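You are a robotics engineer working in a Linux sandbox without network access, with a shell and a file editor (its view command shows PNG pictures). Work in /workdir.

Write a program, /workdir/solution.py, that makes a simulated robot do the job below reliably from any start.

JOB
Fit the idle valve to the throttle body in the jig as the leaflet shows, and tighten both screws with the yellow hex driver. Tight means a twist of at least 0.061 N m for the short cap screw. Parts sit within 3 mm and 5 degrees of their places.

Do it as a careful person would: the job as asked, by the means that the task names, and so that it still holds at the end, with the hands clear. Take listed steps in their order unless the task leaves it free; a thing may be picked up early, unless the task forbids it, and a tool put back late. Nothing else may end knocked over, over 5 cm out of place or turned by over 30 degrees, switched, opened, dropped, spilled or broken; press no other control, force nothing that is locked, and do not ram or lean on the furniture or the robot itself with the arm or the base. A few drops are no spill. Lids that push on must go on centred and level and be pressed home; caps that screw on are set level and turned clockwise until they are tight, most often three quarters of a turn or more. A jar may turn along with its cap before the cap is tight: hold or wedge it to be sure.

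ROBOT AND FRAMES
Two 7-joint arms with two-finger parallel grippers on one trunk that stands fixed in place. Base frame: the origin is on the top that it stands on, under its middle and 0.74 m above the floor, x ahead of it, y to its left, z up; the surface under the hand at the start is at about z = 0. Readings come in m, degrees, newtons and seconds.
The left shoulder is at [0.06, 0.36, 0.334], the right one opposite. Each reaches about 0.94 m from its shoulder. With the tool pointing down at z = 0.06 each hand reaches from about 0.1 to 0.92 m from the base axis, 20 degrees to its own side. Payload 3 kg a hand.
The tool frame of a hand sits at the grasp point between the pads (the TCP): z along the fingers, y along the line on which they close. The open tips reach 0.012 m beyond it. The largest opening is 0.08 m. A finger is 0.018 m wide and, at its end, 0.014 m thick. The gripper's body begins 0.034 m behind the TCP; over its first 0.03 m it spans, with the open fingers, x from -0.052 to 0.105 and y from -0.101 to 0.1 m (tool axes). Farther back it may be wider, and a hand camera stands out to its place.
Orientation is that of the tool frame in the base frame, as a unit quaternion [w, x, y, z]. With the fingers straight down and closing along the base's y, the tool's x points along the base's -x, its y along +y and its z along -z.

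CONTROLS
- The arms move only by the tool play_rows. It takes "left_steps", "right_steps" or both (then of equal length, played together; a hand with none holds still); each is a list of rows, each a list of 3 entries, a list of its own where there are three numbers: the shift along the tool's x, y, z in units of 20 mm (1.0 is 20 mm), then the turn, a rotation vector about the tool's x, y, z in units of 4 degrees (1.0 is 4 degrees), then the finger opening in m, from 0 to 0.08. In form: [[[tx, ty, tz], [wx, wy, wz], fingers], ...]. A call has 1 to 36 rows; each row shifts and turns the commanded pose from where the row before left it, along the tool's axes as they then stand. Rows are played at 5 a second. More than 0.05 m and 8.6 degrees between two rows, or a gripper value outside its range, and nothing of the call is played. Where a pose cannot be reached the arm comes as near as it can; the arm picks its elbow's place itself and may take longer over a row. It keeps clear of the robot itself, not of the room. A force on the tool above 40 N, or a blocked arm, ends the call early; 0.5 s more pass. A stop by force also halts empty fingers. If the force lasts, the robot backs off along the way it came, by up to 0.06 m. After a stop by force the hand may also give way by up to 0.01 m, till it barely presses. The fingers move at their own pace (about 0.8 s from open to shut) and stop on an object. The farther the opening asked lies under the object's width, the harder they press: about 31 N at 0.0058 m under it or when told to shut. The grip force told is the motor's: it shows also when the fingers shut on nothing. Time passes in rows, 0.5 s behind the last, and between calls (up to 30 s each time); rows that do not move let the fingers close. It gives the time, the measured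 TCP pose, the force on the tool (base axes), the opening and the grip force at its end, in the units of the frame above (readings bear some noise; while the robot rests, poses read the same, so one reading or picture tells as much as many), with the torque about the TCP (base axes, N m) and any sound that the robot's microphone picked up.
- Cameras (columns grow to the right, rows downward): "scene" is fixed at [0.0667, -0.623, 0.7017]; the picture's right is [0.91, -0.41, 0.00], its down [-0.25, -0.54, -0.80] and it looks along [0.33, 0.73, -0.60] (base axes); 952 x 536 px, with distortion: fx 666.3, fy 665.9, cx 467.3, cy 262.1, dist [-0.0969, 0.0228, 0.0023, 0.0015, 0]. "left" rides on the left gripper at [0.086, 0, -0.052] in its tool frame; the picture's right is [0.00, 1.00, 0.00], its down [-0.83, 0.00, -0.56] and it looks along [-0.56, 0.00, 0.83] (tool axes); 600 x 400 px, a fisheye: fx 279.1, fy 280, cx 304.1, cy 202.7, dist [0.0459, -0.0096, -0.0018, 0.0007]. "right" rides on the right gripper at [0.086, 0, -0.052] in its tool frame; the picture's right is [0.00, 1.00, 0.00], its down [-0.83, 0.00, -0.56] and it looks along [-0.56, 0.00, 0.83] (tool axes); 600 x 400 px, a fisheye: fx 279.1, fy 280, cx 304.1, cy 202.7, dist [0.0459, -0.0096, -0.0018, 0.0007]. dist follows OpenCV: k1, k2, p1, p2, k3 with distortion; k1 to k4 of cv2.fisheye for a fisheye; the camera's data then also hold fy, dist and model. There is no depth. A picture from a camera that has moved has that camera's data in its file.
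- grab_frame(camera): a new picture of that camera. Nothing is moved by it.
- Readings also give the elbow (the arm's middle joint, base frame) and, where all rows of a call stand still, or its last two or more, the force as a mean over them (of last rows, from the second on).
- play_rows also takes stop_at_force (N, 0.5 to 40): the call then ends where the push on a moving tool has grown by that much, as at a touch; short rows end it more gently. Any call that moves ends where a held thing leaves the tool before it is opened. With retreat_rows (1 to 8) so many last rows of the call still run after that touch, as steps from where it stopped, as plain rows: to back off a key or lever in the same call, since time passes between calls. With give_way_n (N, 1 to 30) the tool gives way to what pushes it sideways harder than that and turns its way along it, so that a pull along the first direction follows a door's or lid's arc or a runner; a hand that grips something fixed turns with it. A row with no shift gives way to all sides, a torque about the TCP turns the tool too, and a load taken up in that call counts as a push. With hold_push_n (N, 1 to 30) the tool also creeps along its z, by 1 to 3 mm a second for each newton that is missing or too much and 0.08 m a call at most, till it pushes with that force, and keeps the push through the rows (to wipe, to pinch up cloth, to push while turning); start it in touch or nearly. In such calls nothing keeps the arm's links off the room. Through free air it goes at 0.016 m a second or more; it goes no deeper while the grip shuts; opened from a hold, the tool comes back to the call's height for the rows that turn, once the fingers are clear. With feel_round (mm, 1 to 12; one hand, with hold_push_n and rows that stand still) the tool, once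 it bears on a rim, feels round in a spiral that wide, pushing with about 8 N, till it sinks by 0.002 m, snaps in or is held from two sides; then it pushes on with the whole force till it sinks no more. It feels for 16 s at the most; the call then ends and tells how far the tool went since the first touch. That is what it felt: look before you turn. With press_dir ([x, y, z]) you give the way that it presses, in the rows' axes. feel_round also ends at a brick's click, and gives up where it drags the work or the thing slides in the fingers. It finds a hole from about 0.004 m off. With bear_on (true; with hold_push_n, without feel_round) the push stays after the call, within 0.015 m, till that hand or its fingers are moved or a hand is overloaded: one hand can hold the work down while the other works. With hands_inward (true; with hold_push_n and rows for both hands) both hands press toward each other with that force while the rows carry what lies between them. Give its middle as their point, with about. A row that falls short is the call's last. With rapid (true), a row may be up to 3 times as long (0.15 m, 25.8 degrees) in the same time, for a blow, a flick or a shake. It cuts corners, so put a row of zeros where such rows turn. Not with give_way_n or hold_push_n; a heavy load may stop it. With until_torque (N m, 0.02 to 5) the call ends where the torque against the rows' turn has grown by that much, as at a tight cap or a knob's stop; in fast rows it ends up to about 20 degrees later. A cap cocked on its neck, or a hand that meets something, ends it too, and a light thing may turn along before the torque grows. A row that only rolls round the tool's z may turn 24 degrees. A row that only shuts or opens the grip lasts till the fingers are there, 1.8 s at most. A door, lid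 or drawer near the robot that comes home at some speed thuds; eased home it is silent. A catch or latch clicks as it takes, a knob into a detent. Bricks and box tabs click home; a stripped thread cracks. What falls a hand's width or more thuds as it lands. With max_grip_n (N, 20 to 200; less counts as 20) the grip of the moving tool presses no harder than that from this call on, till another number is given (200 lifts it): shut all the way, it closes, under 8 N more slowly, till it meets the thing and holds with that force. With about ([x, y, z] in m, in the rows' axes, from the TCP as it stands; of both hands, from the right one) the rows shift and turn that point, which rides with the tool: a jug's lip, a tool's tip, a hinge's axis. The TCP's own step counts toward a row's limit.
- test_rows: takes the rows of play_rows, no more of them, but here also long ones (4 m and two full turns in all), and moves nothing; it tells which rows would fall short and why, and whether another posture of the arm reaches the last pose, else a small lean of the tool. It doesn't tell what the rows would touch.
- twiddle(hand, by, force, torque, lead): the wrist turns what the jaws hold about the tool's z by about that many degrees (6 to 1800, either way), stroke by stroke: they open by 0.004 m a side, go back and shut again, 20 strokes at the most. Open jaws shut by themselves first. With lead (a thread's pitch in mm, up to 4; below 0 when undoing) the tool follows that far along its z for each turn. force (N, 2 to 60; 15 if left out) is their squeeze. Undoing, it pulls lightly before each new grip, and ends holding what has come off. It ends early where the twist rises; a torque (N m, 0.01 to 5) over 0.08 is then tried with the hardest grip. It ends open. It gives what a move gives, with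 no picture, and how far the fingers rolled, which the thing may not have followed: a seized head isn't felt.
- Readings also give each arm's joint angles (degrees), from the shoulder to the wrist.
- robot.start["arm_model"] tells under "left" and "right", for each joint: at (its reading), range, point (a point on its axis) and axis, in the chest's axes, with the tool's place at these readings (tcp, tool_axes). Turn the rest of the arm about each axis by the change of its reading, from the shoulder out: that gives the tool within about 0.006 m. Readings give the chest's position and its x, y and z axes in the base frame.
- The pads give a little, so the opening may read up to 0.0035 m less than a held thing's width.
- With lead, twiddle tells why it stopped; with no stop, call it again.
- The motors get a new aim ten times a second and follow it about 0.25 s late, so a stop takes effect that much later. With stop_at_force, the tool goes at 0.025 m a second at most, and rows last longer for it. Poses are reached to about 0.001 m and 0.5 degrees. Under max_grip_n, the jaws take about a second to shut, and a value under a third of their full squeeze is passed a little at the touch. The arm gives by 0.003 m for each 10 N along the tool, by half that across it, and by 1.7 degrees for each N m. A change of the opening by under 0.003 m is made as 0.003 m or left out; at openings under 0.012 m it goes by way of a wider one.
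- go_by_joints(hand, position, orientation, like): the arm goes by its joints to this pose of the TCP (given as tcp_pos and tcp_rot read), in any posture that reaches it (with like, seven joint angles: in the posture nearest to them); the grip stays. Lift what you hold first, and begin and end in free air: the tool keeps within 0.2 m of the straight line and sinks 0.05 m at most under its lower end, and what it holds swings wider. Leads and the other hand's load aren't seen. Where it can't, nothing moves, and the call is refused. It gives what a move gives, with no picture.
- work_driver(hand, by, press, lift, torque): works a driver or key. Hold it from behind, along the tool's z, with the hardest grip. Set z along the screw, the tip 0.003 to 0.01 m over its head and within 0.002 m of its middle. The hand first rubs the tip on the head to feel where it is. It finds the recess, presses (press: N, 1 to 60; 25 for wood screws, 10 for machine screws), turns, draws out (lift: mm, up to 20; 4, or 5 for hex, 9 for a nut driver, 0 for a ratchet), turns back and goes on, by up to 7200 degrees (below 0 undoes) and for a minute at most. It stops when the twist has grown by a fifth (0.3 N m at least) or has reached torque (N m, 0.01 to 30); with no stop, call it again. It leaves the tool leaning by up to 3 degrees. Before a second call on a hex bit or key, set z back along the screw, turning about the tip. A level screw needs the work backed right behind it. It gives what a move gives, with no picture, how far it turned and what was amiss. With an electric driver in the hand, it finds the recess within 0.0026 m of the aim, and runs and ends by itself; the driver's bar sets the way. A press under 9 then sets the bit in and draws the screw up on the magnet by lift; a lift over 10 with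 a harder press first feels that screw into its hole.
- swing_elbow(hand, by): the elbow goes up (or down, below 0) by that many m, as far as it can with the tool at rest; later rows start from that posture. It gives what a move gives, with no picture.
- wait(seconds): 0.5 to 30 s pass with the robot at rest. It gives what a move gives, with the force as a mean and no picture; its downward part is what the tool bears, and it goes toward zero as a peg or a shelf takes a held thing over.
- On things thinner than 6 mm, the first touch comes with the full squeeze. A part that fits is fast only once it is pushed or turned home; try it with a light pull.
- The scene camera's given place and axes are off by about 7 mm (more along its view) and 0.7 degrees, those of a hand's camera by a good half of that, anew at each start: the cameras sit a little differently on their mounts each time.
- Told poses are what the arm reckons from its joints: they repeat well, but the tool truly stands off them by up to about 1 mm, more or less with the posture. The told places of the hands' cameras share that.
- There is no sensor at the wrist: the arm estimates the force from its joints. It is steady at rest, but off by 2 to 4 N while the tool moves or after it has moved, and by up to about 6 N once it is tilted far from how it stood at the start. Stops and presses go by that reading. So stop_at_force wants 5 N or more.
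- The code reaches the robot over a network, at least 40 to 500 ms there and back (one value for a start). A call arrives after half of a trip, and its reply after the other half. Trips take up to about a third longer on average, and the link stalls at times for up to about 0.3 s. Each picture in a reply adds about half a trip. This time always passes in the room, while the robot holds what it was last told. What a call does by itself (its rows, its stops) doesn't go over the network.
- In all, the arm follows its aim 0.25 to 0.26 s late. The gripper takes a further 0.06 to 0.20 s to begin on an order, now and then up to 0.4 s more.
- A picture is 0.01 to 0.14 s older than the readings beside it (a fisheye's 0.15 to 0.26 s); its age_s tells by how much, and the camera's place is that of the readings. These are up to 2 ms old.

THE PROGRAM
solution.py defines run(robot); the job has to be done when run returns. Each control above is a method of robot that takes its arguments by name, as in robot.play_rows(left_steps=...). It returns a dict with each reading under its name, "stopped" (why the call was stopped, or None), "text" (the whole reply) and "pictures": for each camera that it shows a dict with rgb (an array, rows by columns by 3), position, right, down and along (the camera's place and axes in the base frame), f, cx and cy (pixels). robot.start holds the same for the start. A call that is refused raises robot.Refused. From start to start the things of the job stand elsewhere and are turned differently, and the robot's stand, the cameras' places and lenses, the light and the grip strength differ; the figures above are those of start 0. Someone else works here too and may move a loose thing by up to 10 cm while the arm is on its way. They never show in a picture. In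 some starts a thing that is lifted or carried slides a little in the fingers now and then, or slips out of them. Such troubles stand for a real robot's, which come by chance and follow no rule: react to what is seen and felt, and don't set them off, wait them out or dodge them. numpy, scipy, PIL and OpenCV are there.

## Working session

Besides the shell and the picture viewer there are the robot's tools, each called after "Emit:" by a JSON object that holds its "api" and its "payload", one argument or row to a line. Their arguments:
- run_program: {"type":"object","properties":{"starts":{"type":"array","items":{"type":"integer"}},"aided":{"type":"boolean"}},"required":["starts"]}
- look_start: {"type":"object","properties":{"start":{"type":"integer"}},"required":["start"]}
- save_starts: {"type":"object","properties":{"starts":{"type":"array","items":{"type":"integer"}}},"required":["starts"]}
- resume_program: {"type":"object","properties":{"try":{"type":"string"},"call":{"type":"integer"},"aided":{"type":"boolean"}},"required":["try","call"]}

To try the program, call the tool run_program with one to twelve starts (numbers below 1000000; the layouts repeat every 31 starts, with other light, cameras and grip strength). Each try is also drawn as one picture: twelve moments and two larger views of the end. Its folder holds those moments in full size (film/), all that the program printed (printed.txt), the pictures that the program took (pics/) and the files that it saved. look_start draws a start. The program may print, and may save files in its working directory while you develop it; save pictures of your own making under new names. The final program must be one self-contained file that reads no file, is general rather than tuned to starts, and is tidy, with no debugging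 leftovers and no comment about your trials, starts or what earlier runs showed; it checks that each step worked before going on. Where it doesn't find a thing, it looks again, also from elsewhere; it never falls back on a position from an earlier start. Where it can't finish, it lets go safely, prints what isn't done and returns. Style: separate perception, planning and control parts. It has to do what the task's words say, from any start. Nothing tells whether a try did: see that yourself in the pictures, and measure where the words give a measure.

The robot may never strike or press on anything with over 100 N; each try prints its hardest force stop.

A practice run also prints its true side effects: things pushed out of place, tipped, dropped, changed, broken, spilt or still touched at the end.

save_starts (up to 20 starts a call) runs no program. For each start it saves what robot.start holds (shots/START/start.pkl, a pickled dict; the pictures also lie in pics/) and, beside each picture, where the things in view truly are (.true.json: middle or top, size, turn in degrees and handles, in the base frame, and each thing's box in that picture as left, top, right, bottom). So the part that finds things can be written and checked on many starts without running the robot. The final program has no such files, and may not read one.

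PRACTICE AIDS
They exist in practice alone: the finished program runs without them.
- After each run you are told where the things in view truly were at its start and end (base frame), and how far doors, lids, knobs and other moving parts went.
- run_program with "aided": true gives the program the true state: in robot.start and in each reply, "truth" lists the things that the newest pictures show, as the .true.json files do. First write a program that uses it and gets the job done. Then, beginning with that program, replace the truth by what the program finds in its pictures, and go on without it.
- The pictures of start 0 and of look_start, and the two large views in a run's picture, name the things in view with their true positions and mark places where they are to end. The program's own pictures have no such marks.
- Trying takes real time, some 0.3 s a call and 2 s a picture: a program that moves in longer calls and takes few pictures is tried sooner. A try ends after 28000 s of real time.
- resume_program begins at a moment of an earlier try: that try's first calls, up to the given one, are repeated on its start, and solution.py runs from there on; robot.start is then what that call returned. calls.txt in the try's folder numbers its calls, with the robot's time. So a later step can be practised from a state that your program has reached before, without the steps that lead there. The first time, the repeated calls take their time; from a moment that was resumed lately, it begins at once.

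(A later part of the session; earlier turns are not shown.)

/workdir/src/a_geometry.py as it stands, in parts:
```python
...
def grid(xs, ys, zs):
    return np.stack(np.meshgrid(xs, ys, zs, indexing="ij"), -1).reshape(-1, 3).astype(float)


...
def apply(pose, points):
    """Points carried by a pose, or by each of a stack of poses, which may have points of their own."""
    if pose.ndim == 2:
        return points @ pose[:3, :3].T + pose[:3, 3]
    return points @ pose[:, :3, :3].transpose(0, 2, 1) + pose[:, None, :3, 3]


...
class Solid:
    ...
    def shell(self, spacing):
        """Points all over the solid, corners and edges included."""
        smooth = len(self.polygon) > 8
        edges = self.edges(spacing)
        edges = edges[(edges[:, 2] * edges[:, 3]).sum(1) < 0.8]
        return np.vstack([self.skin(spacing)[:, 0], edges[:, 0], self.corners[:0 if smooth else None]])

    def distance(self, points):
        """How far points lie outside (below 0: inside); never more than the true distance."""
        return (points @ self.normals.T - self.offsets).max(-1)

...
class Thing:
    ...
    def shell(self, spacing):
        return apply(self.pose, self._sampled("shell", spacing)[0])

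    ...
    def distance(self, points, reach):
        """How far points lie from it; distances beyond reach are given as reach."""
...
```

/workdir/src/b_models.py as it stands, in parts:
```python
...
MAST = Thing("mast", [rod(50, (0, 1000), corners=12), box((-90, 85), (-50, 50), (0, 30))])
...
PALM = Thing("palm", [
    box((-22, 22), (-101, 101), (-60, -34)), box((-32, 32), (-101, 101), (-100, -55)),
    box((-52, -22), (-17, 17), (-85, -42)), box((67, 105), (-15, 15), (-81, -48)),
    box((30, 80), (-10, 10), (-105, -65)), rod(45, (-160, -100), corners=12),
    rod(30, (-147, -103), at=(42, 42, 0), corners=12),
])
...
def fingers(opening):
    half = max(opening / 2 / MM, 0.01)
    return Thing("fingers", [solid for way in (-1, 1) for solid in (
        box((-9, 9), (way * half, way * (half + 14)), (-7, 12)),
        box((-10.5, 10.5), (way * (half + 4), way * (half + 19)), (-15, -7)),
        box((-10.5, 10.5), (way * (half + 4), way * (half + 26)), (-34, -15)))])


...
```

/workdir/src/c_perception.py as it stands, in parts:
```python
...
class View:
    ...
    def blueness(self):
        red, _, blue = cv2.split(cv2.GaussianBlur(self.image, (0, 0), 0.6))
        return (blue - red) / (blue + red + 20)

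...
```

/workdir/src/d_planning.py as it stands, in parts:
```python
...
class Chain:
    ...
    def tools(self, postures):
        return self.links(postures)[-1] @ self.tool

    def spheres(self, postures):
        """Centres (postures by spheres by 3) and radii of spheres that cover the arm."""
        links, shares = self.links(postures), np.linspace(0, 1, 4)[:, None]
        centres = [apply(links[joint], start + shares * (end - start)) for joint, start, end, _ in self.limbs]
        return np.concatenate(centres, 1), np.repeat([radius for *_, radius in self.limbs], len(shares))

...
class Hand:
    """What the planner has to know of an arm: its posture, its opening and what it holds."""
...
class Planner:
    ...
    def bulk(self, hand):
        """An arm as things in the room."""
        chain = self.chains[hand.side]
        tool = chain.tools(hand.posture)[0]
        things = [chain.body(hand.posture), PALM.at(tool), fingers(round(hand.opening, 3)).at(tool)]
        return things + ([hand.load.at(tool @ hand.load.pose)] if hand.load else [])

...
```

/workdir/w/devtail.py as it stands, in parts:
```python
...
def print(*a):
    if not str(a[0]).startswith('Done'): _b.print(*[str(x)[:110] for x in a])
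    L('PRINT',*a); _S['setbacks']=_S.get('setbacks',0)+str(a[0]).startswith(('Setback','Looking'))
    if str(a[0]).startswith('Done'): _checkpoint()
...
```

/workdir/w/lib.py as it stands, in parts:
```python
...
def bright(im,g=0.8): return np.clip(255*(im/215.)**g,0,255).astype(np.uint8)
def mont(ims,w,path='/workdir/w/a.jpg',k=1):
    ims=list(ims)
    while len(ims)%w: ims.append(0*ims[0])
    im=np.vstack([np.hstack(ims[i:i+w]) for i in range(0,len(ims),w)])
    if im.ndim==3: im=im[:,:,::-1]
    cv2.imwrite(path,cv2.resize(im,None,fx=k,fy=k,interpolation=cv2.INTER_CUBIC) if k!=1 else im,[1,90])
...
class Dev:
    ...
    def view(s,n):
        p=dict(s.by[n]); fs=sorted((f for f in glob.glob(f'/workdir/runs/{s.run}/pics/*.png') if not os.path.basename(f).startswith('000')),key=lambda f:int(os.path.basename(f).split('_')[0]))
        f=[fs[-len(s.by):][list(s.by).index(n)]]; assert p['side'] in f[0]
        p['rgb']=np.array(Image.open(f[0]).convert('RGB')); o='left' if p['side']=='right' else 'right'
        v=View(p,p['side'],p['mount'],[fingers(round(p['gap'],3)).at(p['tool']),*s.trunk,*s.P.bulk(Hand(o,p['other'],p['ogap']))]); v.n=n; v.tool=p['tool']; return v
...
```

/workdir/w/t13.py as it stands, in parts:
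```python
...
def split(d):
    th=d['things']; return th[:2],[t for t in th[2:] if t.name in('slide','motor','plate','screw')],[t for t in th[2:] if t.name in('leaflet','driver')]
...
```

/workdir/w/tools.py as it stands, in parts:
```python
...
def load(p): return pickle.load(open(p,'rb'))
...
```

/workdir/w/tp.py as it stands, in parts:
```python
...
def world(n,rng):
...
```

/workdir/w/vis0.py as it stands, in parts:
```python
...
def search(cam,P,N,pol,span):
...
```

View /workdir/w/a.jpg

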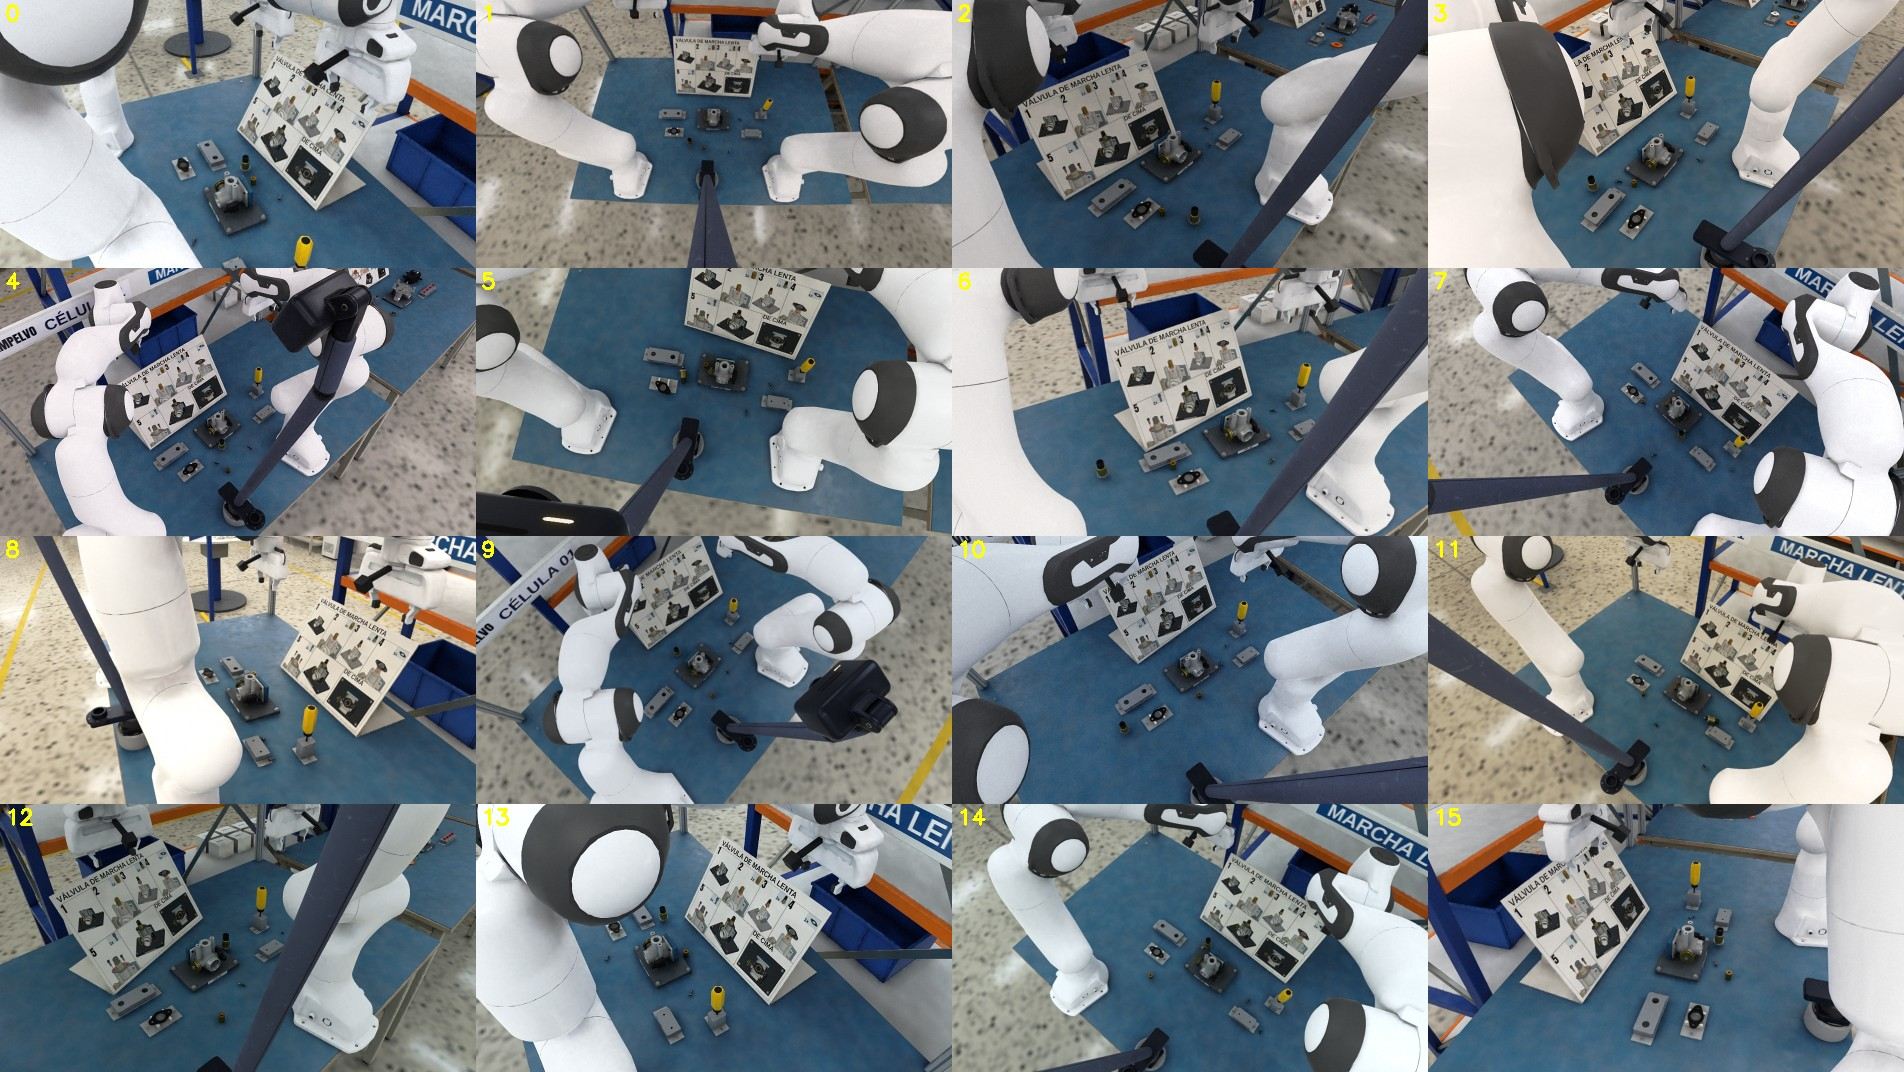

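```bash
cd /workdir/w && cat > t16.py <<'EOF'
from tp import *
xs,zs=np.arange(0.25,0.9,.005),np.arange(-.1,1.0,.005); tot=np.zeros((len(xs),len(zs))); cnt=tot.copy()
gx,gy=np.arange(-.6,.8,.005),np.arange(-1.1,1.1,.005); tb=np.zeros((len(gx),len(gy))); tc=tb.copy()
px,py=gx,gy; pb=np.zeros_like(tb); pc=pb.copy()
for n in range(31):
    st,B,*_=world(n,np.random.default_rng(0)); p=st['pictures']['scene']; im=p['rgb'].astype(np.float32)
    R=np.array([p['right'],p['down'],p['along']]); K=np.array([[p['f'],0,p['cx']],[0,p['fy'],p['cy']],[0,0,1.]])
    def proj(P):
        L=(P+B[:3,3]-p['position'])@R.T; u=cv2.projectPoints(L.reshape(-1,1,3),np.zeros(3),np.zeros(3),K,np.array(p['dist'],float))[0].reshape(-1,2)
        ok=(L[:,2]>.05)&(np.hypot(L[:,0],L[:,1])<.95*L[:,2])&(u[:,0]>0)&(u[:,1]>0)&(u[:,0]<951)&(u[:,1]<535); u=u.clip(0,[951,535]).astype(int); return im[u[:,1],u[:,0]],ok
    for y in np.arange(-.5,.25,.1):
        c,ok=proj(grid(xs,[y],zs)); o=(c[:,0]>1.6*c[:,1])&(c[:,0]>2.3*c[:,2])&(c[:,0]>60); tot+=(o&ok).reshape(tot.shape); cnt+=ok.reshape(tot.shape)
    c,ok=proj(grid(gx,gy,[0])); b=(c[:,2]-c[:,0])/(c[:,2]+c[:,0]+20); g=(c[:,1]-c[:,0])/(c[:,1]+c[:,0]+20); tb+=((b>.15)&(g>.1)&ok).reshape(tb.shape); tc+=ok.reshape(tb.shape)
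m=tot/(cnt+15); i,j=np.unravel_index(m.argmax(),m.shape); print('beam',xs[i],zs[j],m.max()); I,J=np.nonzero(m>.75*m.max()); print(xs[I].min(),xs[I].max(),zs[J].min(),zs[J].max())
t=tb/(tc+1); I,J=np.nonzero(t>.35); print('table x',np.percentile(gx[I],[.3,99.7]),'y',np.percentile(gy[J],[.3,99.7]))
for y in (-.5,.45): k=np.abs(gy-y).argmin(); w=gx[t[:,k]>.25]; print(y,w.min(),w.max())
for x in (.1,.3): k=np.abs(gx-x).argmin(); w=gy[t[k]>.25]; print(x,w.min(),w.max())
a=cv2.resize((255*m/m.max()).T[::-1],(390,660)); b=cv2.resize((255*t)[::-1,::-1],(1037,660)); cv2.imwrite('a.jpg',np.hstack([a,b]))
print(sorted({tuple((world(n,np.random.default_rng(0))[1][:2,3]*100).round(1)) for n in range(31)}))
EOF
python3 t16.py
```

```text
beam 0.5050000000000002 0.27500000000000036 0.5265700483091788
0.42000000000000015 0.5900000000000003 0.2300000000000003 0.3300000000000004
table x [-0.4   0.79] y [-1.095  0.66 ]
-0.5 -0.4049999999999998 0.43000000000000094
0.45 -0.4049999999999998 0.43000000000000094
0.1 -1.1 0.6749999999999621
0.3 -1.1 0.6649999999999623
[(np.float64(26.0), np.float64(-12.5)), (np.float64(26.0), np.float64(-7.5)), (np.float64(31.0), np.float64(-22.5)), (np.float64(31.0), np.float64(-17.5)), (np.float64(31.0), np.float64(-12.5)), (np.float64(31.0), np.float64(-7.5)), (np.float64(31.0), np.float64(-2.5)), (np.float64(31.0), np.float64(7.5)), (np.float64(36.0), np.float64(-22.5)), (np.float64(36.0), np.float64(-17.5)), (np.float64(36.0), np.float64(-12.5)), (np.float64(36.0), np.float64(-7.5)), (np.float64(36.0), np.float64(2.5))][ WARN:0@3.549] global loadsave.cpp:1063 imwrite_ Unsupported depth image for selected encoder is fallbacked to CV_8U.
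```

View /workdir/w/a.jpg

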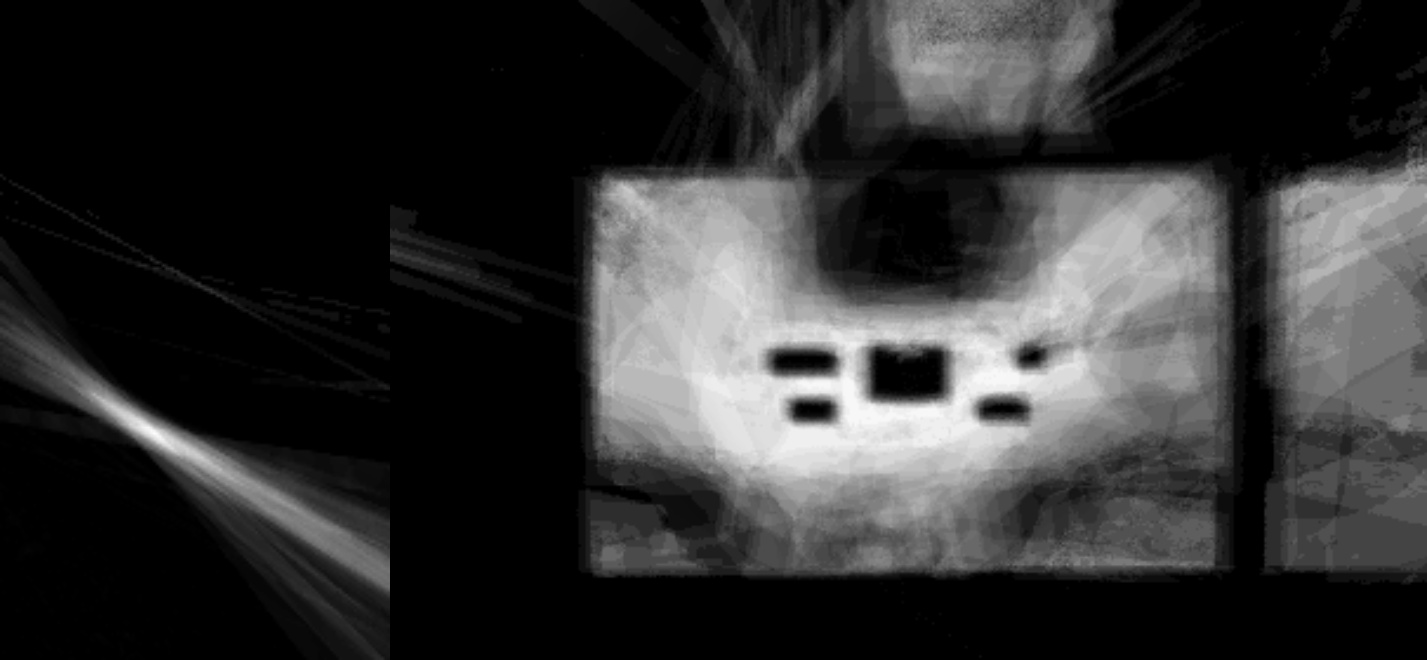

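```bash
cd /workdir; echo ==39; grep -v -E "   examine|   travel|   hole" runs/030_start39/log.txt | cut -c1-210 | sed -n '3,22p'; echo ==48;  grep -v -E "   examine|   hole" runs/030_start48/log.txt | cut -c1-230 | awk '/Done: finding/{p=1} p' | grep -v -E "travel (left|right) \[ ?3[0-9]+\. +-?[0-9]+\. +(332|327|380)" | head -64
```

```text
==39
[c43 t82 r71] agreement 0.68
[c43 t82 r71] agreement 0.68
[c43 t82 r127] stock [('plate', [550.0, -662.0, 1.0]), ('motor', [152.0, 8.0, 30.0]), ('slide', [436.0, 156.0, 12.0]), ('screw', [323.0, -138.0, 4.0]), ('screw', [470.0, -658.0, 3.0]), ('screw', [107.0, -657.0,
[c43 t82 r127] bench [360.19  25.55   0.17  -0.     0.     0.04] mounts [array([-1.9 , -1.56,  7.11, -0.31,  0.19, -0.08]), array([-3.57, -1.31, -6.11, -0.05,  0.5 ,  0.4 ])] leaflet [568.54 -25.93   0.     0. 
[c43 t82 r127] PRINT Done: finding the jig.
[c51 t128 r151] inspect slide [ 75.14 128.51   0.51] ax[-0.   0.6 57.3] x1 24s
[c51 t128 r152] plan slide ('left', 'cost 2.0', 'open 28', 'grip', array([-0. ,  0. , 23.9]), 'lean -0', 'tilt 1', 'pickcost 0.9') 1s
[c52 t132 r154]   grip 28.0 -> 27.8 0.0
[c54 t138 r157]   feel left 0.1  tcp [ 75.21 128.49  59.53] ax[  0.   -0.7 -57.3] x106 err[ 0.09 -0.29  0.13] F[ 0.3 -0.4  2.2] gap 27.8
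[c55 t138 r158] last look [ 0.28 -0.63 -0.  ] like 0.80
[c57 t142 r160]   feel left 0.2  tcp [ 75.31 127.59  36.63] ax[  0.   -0.7 -57.3] x106 err[-0.05 -0.8   0.23] F[ 0.2 -0.6  1.6] gap 27.8
[c58 t144 r161]   feel left -0.4  tcp [ 75.81 127.79  24.03] ax[  0.   -0.7 -57.3] x106 err[ 0.47 -0.57 -0.37] F[0.7 0.7 0.9] gap 27.8
[c59 t145 r162]   grip 0.0 -> 14.1 43.0
[c60 t147 r165]   move held [ 75.52 127.88  19.84] ax[-0.   0.7 57.3] x-74 err[ 0.22 -0.17 -0.67] F[ 0.2 -0.1 -1.7] gap 14.1
[c61 t150 r168] STOP play_rows stopped in row 8 (left hand): the held thing left the tool; the commanded pose is now the measured one
[c61 t150 r168]   raised it slipped out of the fingers
[c61 t150 r168] PRINT Setback with the slide: it slipped out of the fingers
[c63 t153 r170] PRINT Looking for the slide again.
[c91 t201 r250] stock [('plate', [477.0, -678.0, 2.0]), ('motor', [152.0, 7.0, 30.0]), ('slide', [314.0, 171.0, 8.0]), ('screw', [322.0, -138.0, 4.0]), ('screw', [455.0, -686.0, 4.0]), ('screw', [88.0, -655.0, 
[c101 t251 r280] inspect slide [-34.18 148.41   8.16] ax[-54.6 -17.    2.9] x-73 30s
==48
[c43 t81 r126] PRINT Done: finding the jig.
[c49 t124 r146]    travel left [282. 186.  87.] cost 1.4 [ 16.   3.  13. 158.  24.  49. -80.] off 7 2.7s
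[c52 t129 r151]    travel left [242. 148.  57.] cost 2.0 [ 36.  10.  16. 157. -16.  45. -27.] off 2 3.1s
[c53 t129 r154] inspect slide [-77.45 270.74   0.76] ax[ 0.4 -0.2 57.3] x-1 28s
[c53 t129 r158] plan slide ('right', 'cost 2.8', 'open 28', 'grip', array([-0. ,  0. , 23.9]), 'lean -0', 'tilt 0', 'pickcost 1.3') 4s
[c54 t137 r161]   grip 28.0 -> 28.5 0.0
[c59 t148 r167]    travel right [233. 246. 135.] cost 1.3 [ 53.  31.  23. 109. -16.  43. -50.] off 1 3.8s
[c60 t152 r170]   feel left 0.2  tcp [-77.28 271.05  59.82] ax[ -0.4   0.2 -57.3] x-46 err[-0.    0.43  0.16] F[-0.5  0.3 -0.1] gap 28.5
[c61 t152 r171] last look [-0.08 -0.02 -0.  ] like 0.81
[c63 t157 r173]   feel left 0.6  tcp [-77.58 270.55  37.22] ax[ -0.4   0.2 -57.3] x-46 err[-0.27 -0.15  0.56] F[-0.6 -0.2 -0.2] gap 28.5
[c64 t159 r174]   feel left 0.3  tcp [-77.28 271.05  24.92] ax[ -0.4   0.2 -57.3] x-46 err[0.05 0.38 0.27] F[ 0.5  0.5 -1. ] gap 28.5
[c65 t160 r175]   grip 0.0 -> 15.2 32.0
[c66 t162 r177]   move held [-77.15 270.43  20.73] ax[ 0.4 -0.2 57.3] x134 err[ 0.34 -0.25 -0.04] F[ 0.7  1.4 -1.8] gap 15.2
[c67 t164 r178] STOP play_rows stopped in row 5 (right hand): the held thing left the tool; the commanded pose is now the measured one
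[c67 t164 r178]   raised it slipped out of the fingers
[c67 t164 r178] PRINT Setback with the slide: it slipped out of the fingers
[c70 t170 r181] PRINT Looking for the slide again.
[c73 t175 r185]    travel left [250.  94. 327.] cost 0.9 [ 39. -29.  22. 145.  -6.  81. -31.] off 0 1.2s
[c81 t188 r195]    travel right [ 250. -212.  327.] cost 1.6 [ 39. -49.  12. 160. -11.  84. -41.] off 0 1.5s
[c85 t196 r201]    travel right [398.  25. 140.] cost 0.7 [ 35.  22.  17. 118. -15.  63. -63.] off 2 2.2s
[c87 t199 r205]    travel right [250. 133. 139.] cost 1.0 [ 48.  26.  26. 114. -23.  67. -64.] off 1 1.3s
[c89 t203 r209]    travel right [229.  32. 137.] cost 1.3 [ 52.  10.  19. 136. -17.  57.   5.] off 1 1.9s
[c92 t208 r215]    travel right [ 362. -104.  140.] cost 0.6 [ 31.   3.   4. 146.  20.  50. -23.] off 1 3.2s
[c93 t208 r257] stock [('plate', [240.0, 175.0, 15.0]), ('motor', [111.0, -91.0, 30.0]), ('slide', [274.0, 287.0, 8.0]), ('screw', [358.0, -163.0, 4.0]), ('screw', [386.0, -56.0, 4.0]), ('screw', [54.0, -708.0, 4.0]), ('screw', [3
[c98 t248 r276]    travel left [326. 289.  71.] cost 1.1 [ -0.   4.   7. 161.  30.  43. -65.] off 3 2.5s
[c100 t251 r278]    travel left [267. 213.  88.] cost 1.4 [  14.    2.   21.  160.   -0.   52. -101.] off 19 1.3s
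[c103 t258 r285]    travel left [280. 321. 101.] cost 5.6 [ -23.   12.   -6.  162.   54.   75. -115.] off 0 3.2s
[c105 t262 r288]    travel left [297. 268.  84.] cost 1.2 [   8.    6.   10.  156.    3.   56. -148.] off 5 1.5s
[c106 t262 r289] inspect slide [-23.97 311.79   8.03] ax[-57.2   1.9   2.9] x-92 31s
[c106 t262 r289] plan slide None 1s
[c106 t262 r299] PRINT Moving the slide to the open table first.
[c106 t262 r299] plan slide ('right', 'cost 1.2', 'open 36', 'grip', array([ 8.41, -8.14,  6.05]), 'lean 86', 'tilt 3', 'pickcost 1.2') 10s
[c107 t274 r304]   grip 35.8 -> 36.1 0.1
[c112 t286 r309]   raised go_by_joints was refused: it found no way there; nothing moved
[c112 t286 r309] REFUSED right [34.4, 15.4, 12.5, 112.5, -10.9, 51.7, -49.0] [57.2, 37.4, 16.2, 98.7, -12.9, 43.0, -55.7] other [-30.0, -50.0, -3.0, 154.0, -2.0, 76.0, -31.0] [490.  71. 244.] [273. 286. 124.]
[c114 t290 r312]   raised go_by_joints was refused: it found no way there; nothing moved
[c114 t290 r312] REFUSED right [54.8, 30.6, 19.1, 98.8, -11.5, 49.7, -56.7] [57.2, 37.4, 16.2, 98.7, -12.9, 43.0, -55.7] other [-30.0, -50.0, -3.0, 154.0, -2.0, 76.0, -31.0] [274. 283. 195.] [273. 286. 124.]
[c115 t294 r313]   raised go_by_joints was refused: it found no way there; nothing moved
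[c115 t294 r313] REFUSED right [49.8, 51.9, 27.9, 85.1, -26.6, 32.7, -59.6] [57.2, 37.4, 16.2, 98.7, -12.9, 43.0, -55.7] other [-30.0, -50.0, -3.0, 154.0, -2.0, 76.0, -31.0] [282. 374. 110.] [273. 286. 124.]
[c117 t297 r315]   raised go_by_joints was refused: it found no way there; nothing moved
[c117 t297 r315] REFUSED right [50.6, 38.2, 10.6, 91.1, -1.1, 41.6, -33.2] [57.2, 37.4, 16.2, 98.7, -12.9, 43.0, -55.7] other [-30.0, -50.0, -3.0, 154.0, -2.0, 76.0, -31.0] [422. 275. 169.] [273. 286. 124.]
[c117 t297 r315]   raised there is no free way for the right arm
[c117 t297 r315] PRINT Setback with the slide: there is no free way for the right arm
[c124 t313 r322]    travel left [325. 290.  71.] cost 1.1 [  3.   4.   4. 161.  30.  43. -65.] off 4 2.6s
[c126 t316 r325]    travel left [267. 214.  89.] cost 1.4 [  17.    1.   18.  160.   -0.   51. -101.] off 16 1.2s
[c128 t324 r331]    travel left [270. 215.  81.] cost 5.8 [ 31.   4.  21. 162. -47.  54.  75.] off 1 3.1s
[c129 t324 r332] inspect slide [-23.9  313.12   7.83] ax[-57.2  -1.3   3.7] x-89 13s
[c129 t324 r333] plan slide None 1s
[c129 t324 r342] PRINT Moving the slide to the open table first.
[c129 t324 r342] plan slide ('right', 'cost 1.2', 'open 37', 'grip', array([  4.73, -11.11,   5.61]), 'lean 87', 'tilt 3', 'pickcost 1.2') 9s
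[c130 t335 r346]   grip 37.4 -> 36.1 0.0
[c135 t347 r351]   raised go_by_joints was refused: it found no way there; nothing moved
[c135 t347 r351] REFUSED right [26.9, 9.2, 11.6, 115.3, -9.2, 57.3, -33.2] [55.0, 39.3, 19.0, 95.6, -12.5, 47.6, -34.1] other [-30.0, -51.0, -3.0, 154.0, -3.0, 76.0, -31.0] [525. -17. 276.] [272. 288. 124.]
[c136 t349 r352]   raised go_by_joints was refused: it found no way there; nothing moved
[c136 t349 r352] REFUSED right [29.8, 12.9, 12.3, 100.7, -14.9, 33.8, -23.3] [54.1, 34.8, 20.3, 95.1, -11.0, 52.5, -34.8] other [-30.0, -51.0, -3.0, 154.0, -3.0, 76.0, -31.0] [608. 110. 423.] [272. 288. 174.]
[c139 t355 r356]   raised go_by_joints was refused: it found no way there; nothing moved
[c139 t355 r356] REFUSED right [54.1, 28.4, 20.8, 91.0, -8.1, 62.7, -36.4] [55.0, 39.3, 19.0, 95.6, -12.5, 47.6, -34.1] other [-30.0, -51.0, -3.0, 154.0, -3.0, 76.0, -31.0] [271. 288. 264.] [272. 288. 124.]
[c142 t361 r358]   raised go_by_joints was refused: it found no way there; nothing moved
[c142 t361 r358] REFUSED right [54.0, 28.3, 21.0, 91.1, -8.2, 62.6, -36.2] [55.0, 39.3, 19.0, 95.6, -12.5, 47.6, -34.1] other [-30.0, -51.0, -3.0, 154.0, -3.0, 76.0, -31.0] [271. 288. 264.] [272. 288. 124.]
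[c142 t361 r358]   raised there is no free way for the right arm
[c142 t361 r358] PRINT Setback with the slide: there is no free way for the right arm
[c148 t374 r364]    travel left [326. 290.  71.] cost 1.1 [  3.   4.   4. 161.  30.  43. -65.] off 4 2.5s
[c150 t377 r367]    travel left [267. 215.  89.] cost 1.4 [  17.    1.   18.  160.   -0.   51. -101.] off 0 1.1s
[c152 t385 r373]    travel left [270. 215.  81.] cost 5.8 [ 31.   5.  21. 162. -46.  54.  74.] off 1 3.4s
```

```bash
cd /workdir && for r in 027_start1 027_start47; do grep -A12 "plan slide" runs/$r/log.txt | grep -E "plan slide|grip|move held" | cut -c1-200 | head -6; done; grep -E "plan (motor|plate|screw|driver)|grip 0.0|STOP" runs/030_start39/log.txt | cut -c1-190
```

```text
[c48 t118 r126] plan slide ('left', 'cost 3.5', 'open 28', 'grip', array([-13.59,   0.  ,  22.01]), 'lean -28', 'tilt 28', 'pickcost 1.9') 5s
[c49 t126 r129]   grip 28.0 -> 28.3 0.1
[c62 t152 r141]   grip 0.0 -> 14.8 23.7
[c63 t155 r144]   move held [-151.91   45.83   20.35] ax[ 0.3  0.5 57.3] x-44 err[ 0.04 -0.03 -0.16] F[-0.8 -0.3  1.7] gap 14.8
[c64 t157 r146]   move held [-152.41   45.93  109.95] ax[ 0.3  0.5 57.3] x-44 err[-0.46  0.05 -0.61] F[0.6 0.3 1.6] gap 14.8
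[c49 t116 r127] plan slide ('right', 'cost 2.9', 'open 28', 'grip', array([-10.38,   0.  ,  23.05]), 'lean -14', 'tilt 14', 'pickcost 1.2') 5s
[c50 t123 r130]   grip 28.0 -> 28.1 0.0
[c62 t146 r142]   grip 0.0 -> 15.1 20.8
[c63 t148 r143]   move held [-110.72  289.95   21.42] ax[ 0.4 -0.5 57.3] x89 err[ 0.57 -0.87  0.34] F[-2.2 -1.1 -0.2] gap 15.1
[c64 t150 r145]   move held [-110.92  290.55  111.12] ax[ 0.4 -0.5 57.3] x89 err[ 0.35 -0.25 -0.04] F[-1.5 -1.3  0.2] gap 15.1
[c59 t145 r162]   grip 0.0 -> 14.1 43.0
[c61 t150 r168] STOP play_rows stopped in row 8 (left hand): the held thing left the tool; the commanded pose is now the measured one
[c114 t290 r310]   grip 0.0 -> 26.2 43.2
[c136 t336 r341]   grip 0.0 -> 14.2 42.9
[c166 t388 r398] plan motor ('left', 'cost 2.6', 'open 31', 'grip', array([-26.9 ,   0.  ,  52.44]), 'lean -28', 'tilt 28', 'pickcost 1.7') 9s
[c174 t415 r411]   grip 0.0 -> 17.8 42.8
[c188 t444 r444]   feel left 2.6 STOPPED held [ 0.23  0.07 87.8 ] ax[ 0.2  0.1 57.3] x-45 err[0.42 0.17 0.  ] F[0.5 2.4 1.5] gap 17.8
[c280 t627 r594] plan plate ('right', 'cost 2.9', 'open 49', 'grip', array([-4.42,  0.  , 10.96]), 'lean -12', 'tilt 12', 'pickcost 1.2') 1s
[c293 t659 r611]   grip 0.0 -> 34.7 41.6
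[c327 t725 r675] plan screw None 0s
[c327 t725 r686] plan screw ('left', 'cost 1.8', 'open 30', 'grip', array([-8.75, -9.82, 10.25]), 'lean -63', 'tilt 1', 'pickcost 1.8') 12s
[c342 t766 r706]   grip 0.0 -> 19.5 42.7
[c346 t775 r713] STOP go_by_joints stopped (left hand): the held thing left the tool; the commanded pose is now the measured one
[c447 t962 r854] plan screw ('right', 'cost 6.1', 'open 20', 'grip', array([ 6.25,  0.  , 23.1 ]), 'lean 42', 'tilt 41', 'pickcost 1.6') 4s
[c462 t994 r871]   grip 0.0 -> 7.0 42.9
```

```bash
cd /workdir/w && grep -h REFUSED ../runs/030_start*/log.txt ../runs/029*/log.txt | wc -l; cat > t17.py <<'EOF'
from lib import *
import re,ast
for run in ('030_start48','030_start39','030_start36','029_start47'):
    D=Dev(run); P=D.P; seen=set()
    def room(side,q,oq):
        o='left' if side=='right' else 'right'; T=P.chains[side].tools(q); out=[]
        for th in ([MAST],[P.chains[o].pedestal],[P.chains[side].pedestal],P.bulk(Hand(o,oq,.08))):
            pts=np.vstack([apply(T[0],PALM.shell(.01)),apply(T[0],fingers(.036).shell(.005))]); c,r=P.chains[side].spheres(q)
            out.append('%3.0f/%3.0f'%(1000*min(t.distance(pts,.2).min() for t in th),1000*min((t.distance(c[0],.3)-r)[(12 if th[0] is P.chains[side].pedestal else 0):].min() for t in th)))
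        return ' '.join(out)
    for l in open(f'/workdir/runs/{run}/log.txt'):
        if 'REFUSED' in l:
            side=l.split()[4]; a,b,o=[np.radians(ast.literal_eval(x)) for x in re.findall(r'\[[-0-9., ]+,[-0-9., ]+\]',l)[:3]]
            key=(tuple(a.round(1)),tuple(b.round(1)))
            if key in seen: continue
            seen.add(key); print(run[-2:],side,'at',room(side,a,o),'| goal',room(side,b,o),np.degrees(b).round())
EOF
python3 t17.py | head -30
```

```text
31
48 right at 200/141 200/220 200/172 200/220 | goal 145/ 58  66/ 35 200/220 129/ 77 [ 57.  37.  16.  99. -13.  43. -56.]
48 right at 193/ 69  67/ 36 200/220  90/ 51 | goal 145/ 58  66/ 35 200/220 129/ 77 [ 57.  37.  16.  99. -13.  43. -56.]
48 right at 198/ 77  44/ 27 200/220  97/ 56 | goal 145/ 58  66/ 35 200/220 129/ 77 [ 57.  37.  16.  99. -13.  43. -56.]
48 right at 200/ 90 162/131 200/220 125/118 | goal 145/ 58  66/ 35 200/220 129/ 77 [ 57.  37.  16.  99. -13.  43. -56.]
48 right at 200/156 200/220 200/140 200/220 | goal 168/ 63  29/ 33 200/220 129/ 78 [ 55.  39.  19.  96. -12.  48. -34.]
48 right at 200/151 200/220 200/164 200/220 | goal 181/ 68  29/ 32 200/220  93/ 67 [ 54.  35.  20.  95. -11.  53. -35.]
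48 right at 200/ 71  29/ 29 200/220  68/ 21 | goal 168/ 63  29/ 33 200/220 129/ 78 [ 55.  39.  19.  96. -12.  48. -34.]
48 right at 200/157 200/220 200/138 200/220 | goal 148/ 60  67/ 34 200/220 130/ 81 [ 56.  39.  18.  96. -12.  47. -58.]
48 right at 200/ 72  71/ 33 200/220  54/ 27 | goal 148/ 60  67/ 34 200/220 130/ 81 [ 56.  39.  18.  96. -12.  47. -58.]
48 right at 200/ 72  71/ 33 200/220  55/ 27 | goal 148/ 60  67/ 34 200/220 130/ 81 [ 56.  39.  18.  96. -12.  47. -58.]
48 right at 200/ 72  71/ 34 200/220  54/ 28 | goal 148/ 60  67/ 34 200/220 130/ 81 [ 56.  39.  18.  96. -12.  47. -58.]
48 right at 200/161 200/220 200/142 200/220 | goal 152/ 79   4/ 34 200/220 108/ 72 [ 49.  40.  28.  96. -26.  49.  87.]
48 right at 200/151 200/220 200/218 200/220 | goal 152/ 79   4/ 34 200/220 108/ 72 [ 49.  40.  28.  96. -26.  49.  87.]
48 right at 191/110 156/139 200/220 151/125 | goal 152/ 79   4/ 34 200/220 108/ 72 [ 49.  40.  28.  96. -26.  49.  87.]
48 right at 183/167 105/152 200/220 111/133 | goal 152/ 79   4/ 34 200/220 108/ 72 [ 49.  40.  28.  96. -26.  49.  87.]
48 right at 200/140 200/220 200/177 200/220 | goal 148/ 56  58/ 30 200/220 126/ 76 [ 57.  39.  16.  96. -12.  46. -53.]
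48 right at 200/ 70  60/ 28 200/220  55/ 19 | goal 148/ 56  58/ 30 200/220 126/ 76 [ 57.  39.  16.  96. -12.  46. -53.]
48 right at 197/ 66  61/ 32 200/220  92/ 52 | goal 148/ 56  58/ 30 200/220 126/ 76 [ 57.  39.  16.  96. -12.  46. -53.]
48 right at 200/146 200/220 200/177 200/220 | goal 144/ 63  61/ 33 200/220 130/ 80 [ 55.  39.  19.  97. -14.  46. -70.]
48 right at 200/132 200/215 200/220 161/200 | goal 144/ 63  61/ 33 200/220 130/ 80 [ 55.  39.  19.  97. -14.  46. -70.]
48 right at 200/ 79 200/178 200/220 170/164 | goal 144/ 63  61/ 33 200/220 127/ 78 [ 55.  39.  19.  97. -14.  46. -70.]
48 right at 200/ 82 159/105 200/220  62/ 82 | goal 144/ 63  61/ 33 200/220 127/ 78 [ 55.  39.  19.  97. -14.  46. -70.]
48 right at 200/143 200/220 200/147 200/220 | goal 153/ 80   4/ 34 200/220 108/ 72 [ 49.  40.  28.  96. -26.  49.  87.]
48 right at 200/ 91 167/128 200/108 158/126 | goal 153/ 80   4/ 34 200/220 108/ 72 [ 49.  40.  28.  96. -26.  49.  87.]
48 right at 200/152 200/220 200/162 200/220 | goal 153/ 80   4/ 34 200/220 108/ 72 [ 49.  40.  28.  96. -26.  49.  87.]
39 right at  96/149 200/220 165/110 134/165 | goal  86/157 200/220 200/205 145/220 [ 80. -41.  40. 106.  -8.  88. -20.]
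39 right at 139/185 200/220 185/156 133/199 | goal  45/111 200/220 196/133  87/102 [101. -19.  34. 120. -28. 102.  20.]
47 right at 200/186 200/220 145/ 23 200/220 | goal 200/220 200/220 136/ 75 200/220 [  -6.    6.    4.  148.   54.   85. -157.]
```

```bash
cd /workdir/w && cat > t18.py <<'EOF'
from lib import *
ims=[]
for run in ('030_start32','030_start36','030_start39','030_start48','027_start1'):
    D=Dev(run); ns=list(D.by)[:6]; vs=[D.view(n) for n in ns]
    print(run,[np.percentile(v.blueness[60:330,100:500],[20,50,65,80]).round(2).tolist() for v in (vs[1],vs[4])])
    if run[-2:] in('32',): ims+=[bright(vs[k].image,1) for k in (1,2,4,5)]
mont(ims,2)
EOF
python3 t18.py
```

```text
030_start32 [[0.1, 0.35, 0.38, 0.4], [0.02, 0.27, 0.3, 0.32]]
030_start36 [[0.02, 0.28, 0.3, 0.32], [-0.04, 0.17, 0.24, 0.28]]
030_start39 [[0.07, 0.29, 0.31, 0.33], [0.06, 0.29, 0.31, 0.33]]
030_start48 [[-0.0, 0.25, 0.28, 0.3], [0.05, 0.29, 0.31, 0.33]]
027_start1 [[0.02, 0.28, 0.31, 0.33], [0.02, 0.27, 0.3, 0.32]]
```

View /workdir/w/a.jpg

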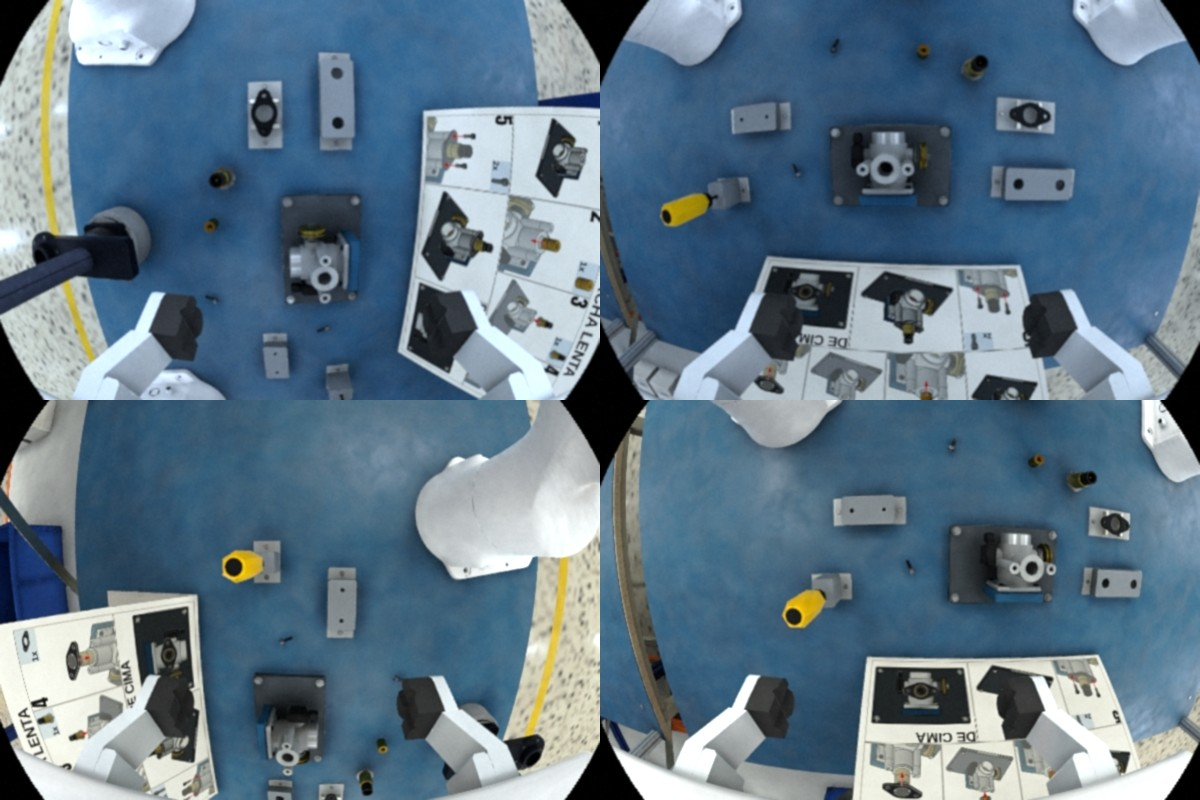

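```bash
cd /workdir/w && cat > t19.py <<'EOF'
from lib import *
import re
rows=[]
for f in sorted(glob.glob('/workdir/runs/0*/dev.pkl')):
    run=f.split('/')[-2]
    P=Planner(pickle.load(open('/workdir/shots/%d/start.pkl'%(int(run.split('start')[1])%31),'rb')))
    for l in open(f'/workdir/runs/{run}/log.txt'):
        m=re.search(r'travel (left|right) \[.*?\] cost \S+ \[(.*?)\]',l); ok=1
        if 'REFUSED' in l:
            side=l.split()[4]; q=np.radians(eval(re.findall(r'\[[-0-9., ]+,[-0-9., ]+\]',l)[1])); ok=0
        elif m: side=m[1]; q=np.radians([float(x) for x in m[2].split()])
        else: continue
        o='left' if side=='right' else 'right'; T=P.chains[side].tools(q)[0]; pts=apply(T,PALM.shell(.02)); c,r=P.chains[side].spheres(q); c=c[0]
        da=np.hypot(c[:,0],c[:,1])-r; dh=np.hypot(pts[:,0],pts[:,1]); s=P.chains[o].points[1]; pa=np.hypot(*(c-s)[:,:2].T)-r+(c[:,2]-.4).clip(0); ph=np.hypot(*(pts-s)[:,:2].T)+(pts[:,2]-.4).clip(0)
        rows.append((ok,da.min()*1e3,c[da.argmin(),2]*1e3,da.argmin(),dh.min()*1e3,pts[dh.argmin(),2]*1e3,pa.min()*1e3,ph.min()*1e3))
R=np.unique(np.array(rows).round(),axis=0); print(len(R))
for col,name in ((1,'arm-axis'),(4,'hand-axis'),(6,'arm-ped'),(7,'hand-ped')):
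    print(name,[ (int(r[col]),'ok' if r[0] else 'REF')+((int(r[col+1]),) if col<6 else ()) for r in R[np.argsort(R[:,col])][:22]])
EOF
python3 t19.py; python3 - <<'EOF'
exec(open('/workdir/w/lib.py').read())
for run in ('030_start32','030_start36','030_start39','030_start48','027_start1','027_start47'):
    D=Dev(run); ns=list(D.by)[:14]; out={'left':[],'right':[]}
    for n in ns:
        v=D.view(n); im=v.image[40:340,60:540].reshape(-1,3); b=v.blueness[40:340,60:540].ravel(); k=b>0.6*np.percentile(b,90)
        m=np.median(im[k],0); out[v.side].append('%.2f,%.2f,%.0f'%(m[0]/m[1],m[2]/m[1],m[1]))
    for s in out: print(run[4:],s[0],' '.join(out[s][:7]))
EOF
```

```text
937
arm-axis [(55, 'ok', 283), (57, 'ok', 313), (65, 'ok', 528), (66, 'ok', 530), (67, 'ok', 332), (68, 'ok', 353), (70, 'ok', 369), (70, 'ok', 537), (72, 'ok', 289), (73, 'ok', 190), (73, 'ok', 312), (74, 'ok', 526), (74, 'ok', 532), (75, 'ok', 334), (75, 'ok', 335), (76, 'ok', 294), (76, 'ok', 524), (76, 'ok', 524), (76, 'ok', 336), (76, 'ok', 537), (76, 'ok', 318), (77, 'ok', 524)]
hand-axis [(68, 'ok', 154), (74, 'ok', 87), (78, 'ok', 178), (80, 'ok', 167), (81, 'ok', 166), (81, 'ok', 165), (82, 'ok', 156), (87, 'ok', 139), (88, 'ok', 262), (91, 'ok', 166), (93, 'ok', 225), (93, 'REF', 566), (96, 'ok', 178), (102, 'ok', 180), (102, 'ok', 182), (105, 'ok', 173), (107, 'ok', 163), (109, 'ok', 181), (111, 'ok', 152), (113, 'ok', 152), (115, 'ok', 184), (116, 'ok', 187)]
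arm-ped [(137, 'REF'), (138, 'REF'), (140, 'REF'), (140, 'REF'), (141, 'REF'), (142, 'REF'), (142, 'REF'), (143, 'REF'), (143, 'ok'), (155, 'ok'), (158, 'ok'), (159, 'ok'), (159, 'ok'), (161, 'ok'), (162, 'ok'), (162, 'ok'), (163, 'ok'), (166, 'ok'), (168, 'ok'), (169, 'ok'), (171, 'ok'), (172, 'ok')]
hand-ped [(113, 'REF'), (114, 'REF'), (123, 'ok'), (136, 'REF'), (136, 'REF'), (143, 'ok'), (146, 'ok'), (150, 'ok'), (152, 'ok'), (154, 'ok'), (164, 'REF'), (165, 'ok'), (166, 'ok'), (168, 'REF'), (170, 'ok'), (171, 'ok'), (172, 'REF'), (173, 'ok'), (173, 'REF'), (176, 'ok'), (181, 'ok'), (185, 'ok')]
start32 l 0.57,1.38,79 0.56,1.39,81 0.58,1.40,71 0.57,1.37,82 0.55,1.39,76 0.57,1.40,71 0.58,1.37,89
start32 r 0.61,1.26,79 0.61,1.27,79 0.63,1.26,82 0.62,1.25,84 0.60,1.27,69 0.62,1.27,78
start36 l 0.62,1.24,102 0.61,1.25,88 0.64,1.23,91 0.64,1.27,80 0.63,1.30,77 0.63,1.26,80 0.63,1.28,70
start36 r 0.67,1.24,80 0.67,1.25,77 0.67,1.24,88 0.66,1.27,74 0.67,1.26,79 0.66,1.26,72 0.65,1.26,73
start39 l 0.64,1.27,78 0.63,1.29,80 0.64,1.28,83 0.63,1.31,70 0.62,1.33,63 0.63,1.32,67 0.65,1.29,71
start39 r 0.63,1.31,80 0.62,1.31,83 0.63,1.30,80 0.61,1.34,67 0.63,1.32,77 0.62,1.32,76 0.64,1.33,73
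start48 l 0.66,1.22,92 0.64,1.22,93 0.66,1.22,94 0.63,1.25,92 0.65,1.25,82 0.65,1.26,80 0.66,1.22,94
start48 r 0.63,1.27,96 0.62,1.28,84 0.63,1.26,89 0.60,1.28,80 0.64,1.26,86 0.62,1.27,86 0.63,1.28,82
start1 l 0.62,1.27,78 0.60,1.30,70 0.62,1.30,64 0.61,1.33,63 0.62,1.34,57 0.62,1.33,68 0.63,1.33,61
start1 r 0.64,1.31,73 0.64,1.31,73 0.64,1.30,71 0.63,1.33,68 0.63,1.33,61 0.63,1.32,64 0.63,1.33,60
start47 l 0.62,1.22,90 0.63,1.25,83 0.64,1.25,79 0.63,1.29,71 0.65,1.28,67 0.65,1.25,72 0.68,1.24,79
start47 r 0.69,1.20,75 0.67,1.22,67 0.68,1.21,65 0.68,1.23,72 0.67,1.24,62 0.67,1.24,62 0.68,1.22,66
```

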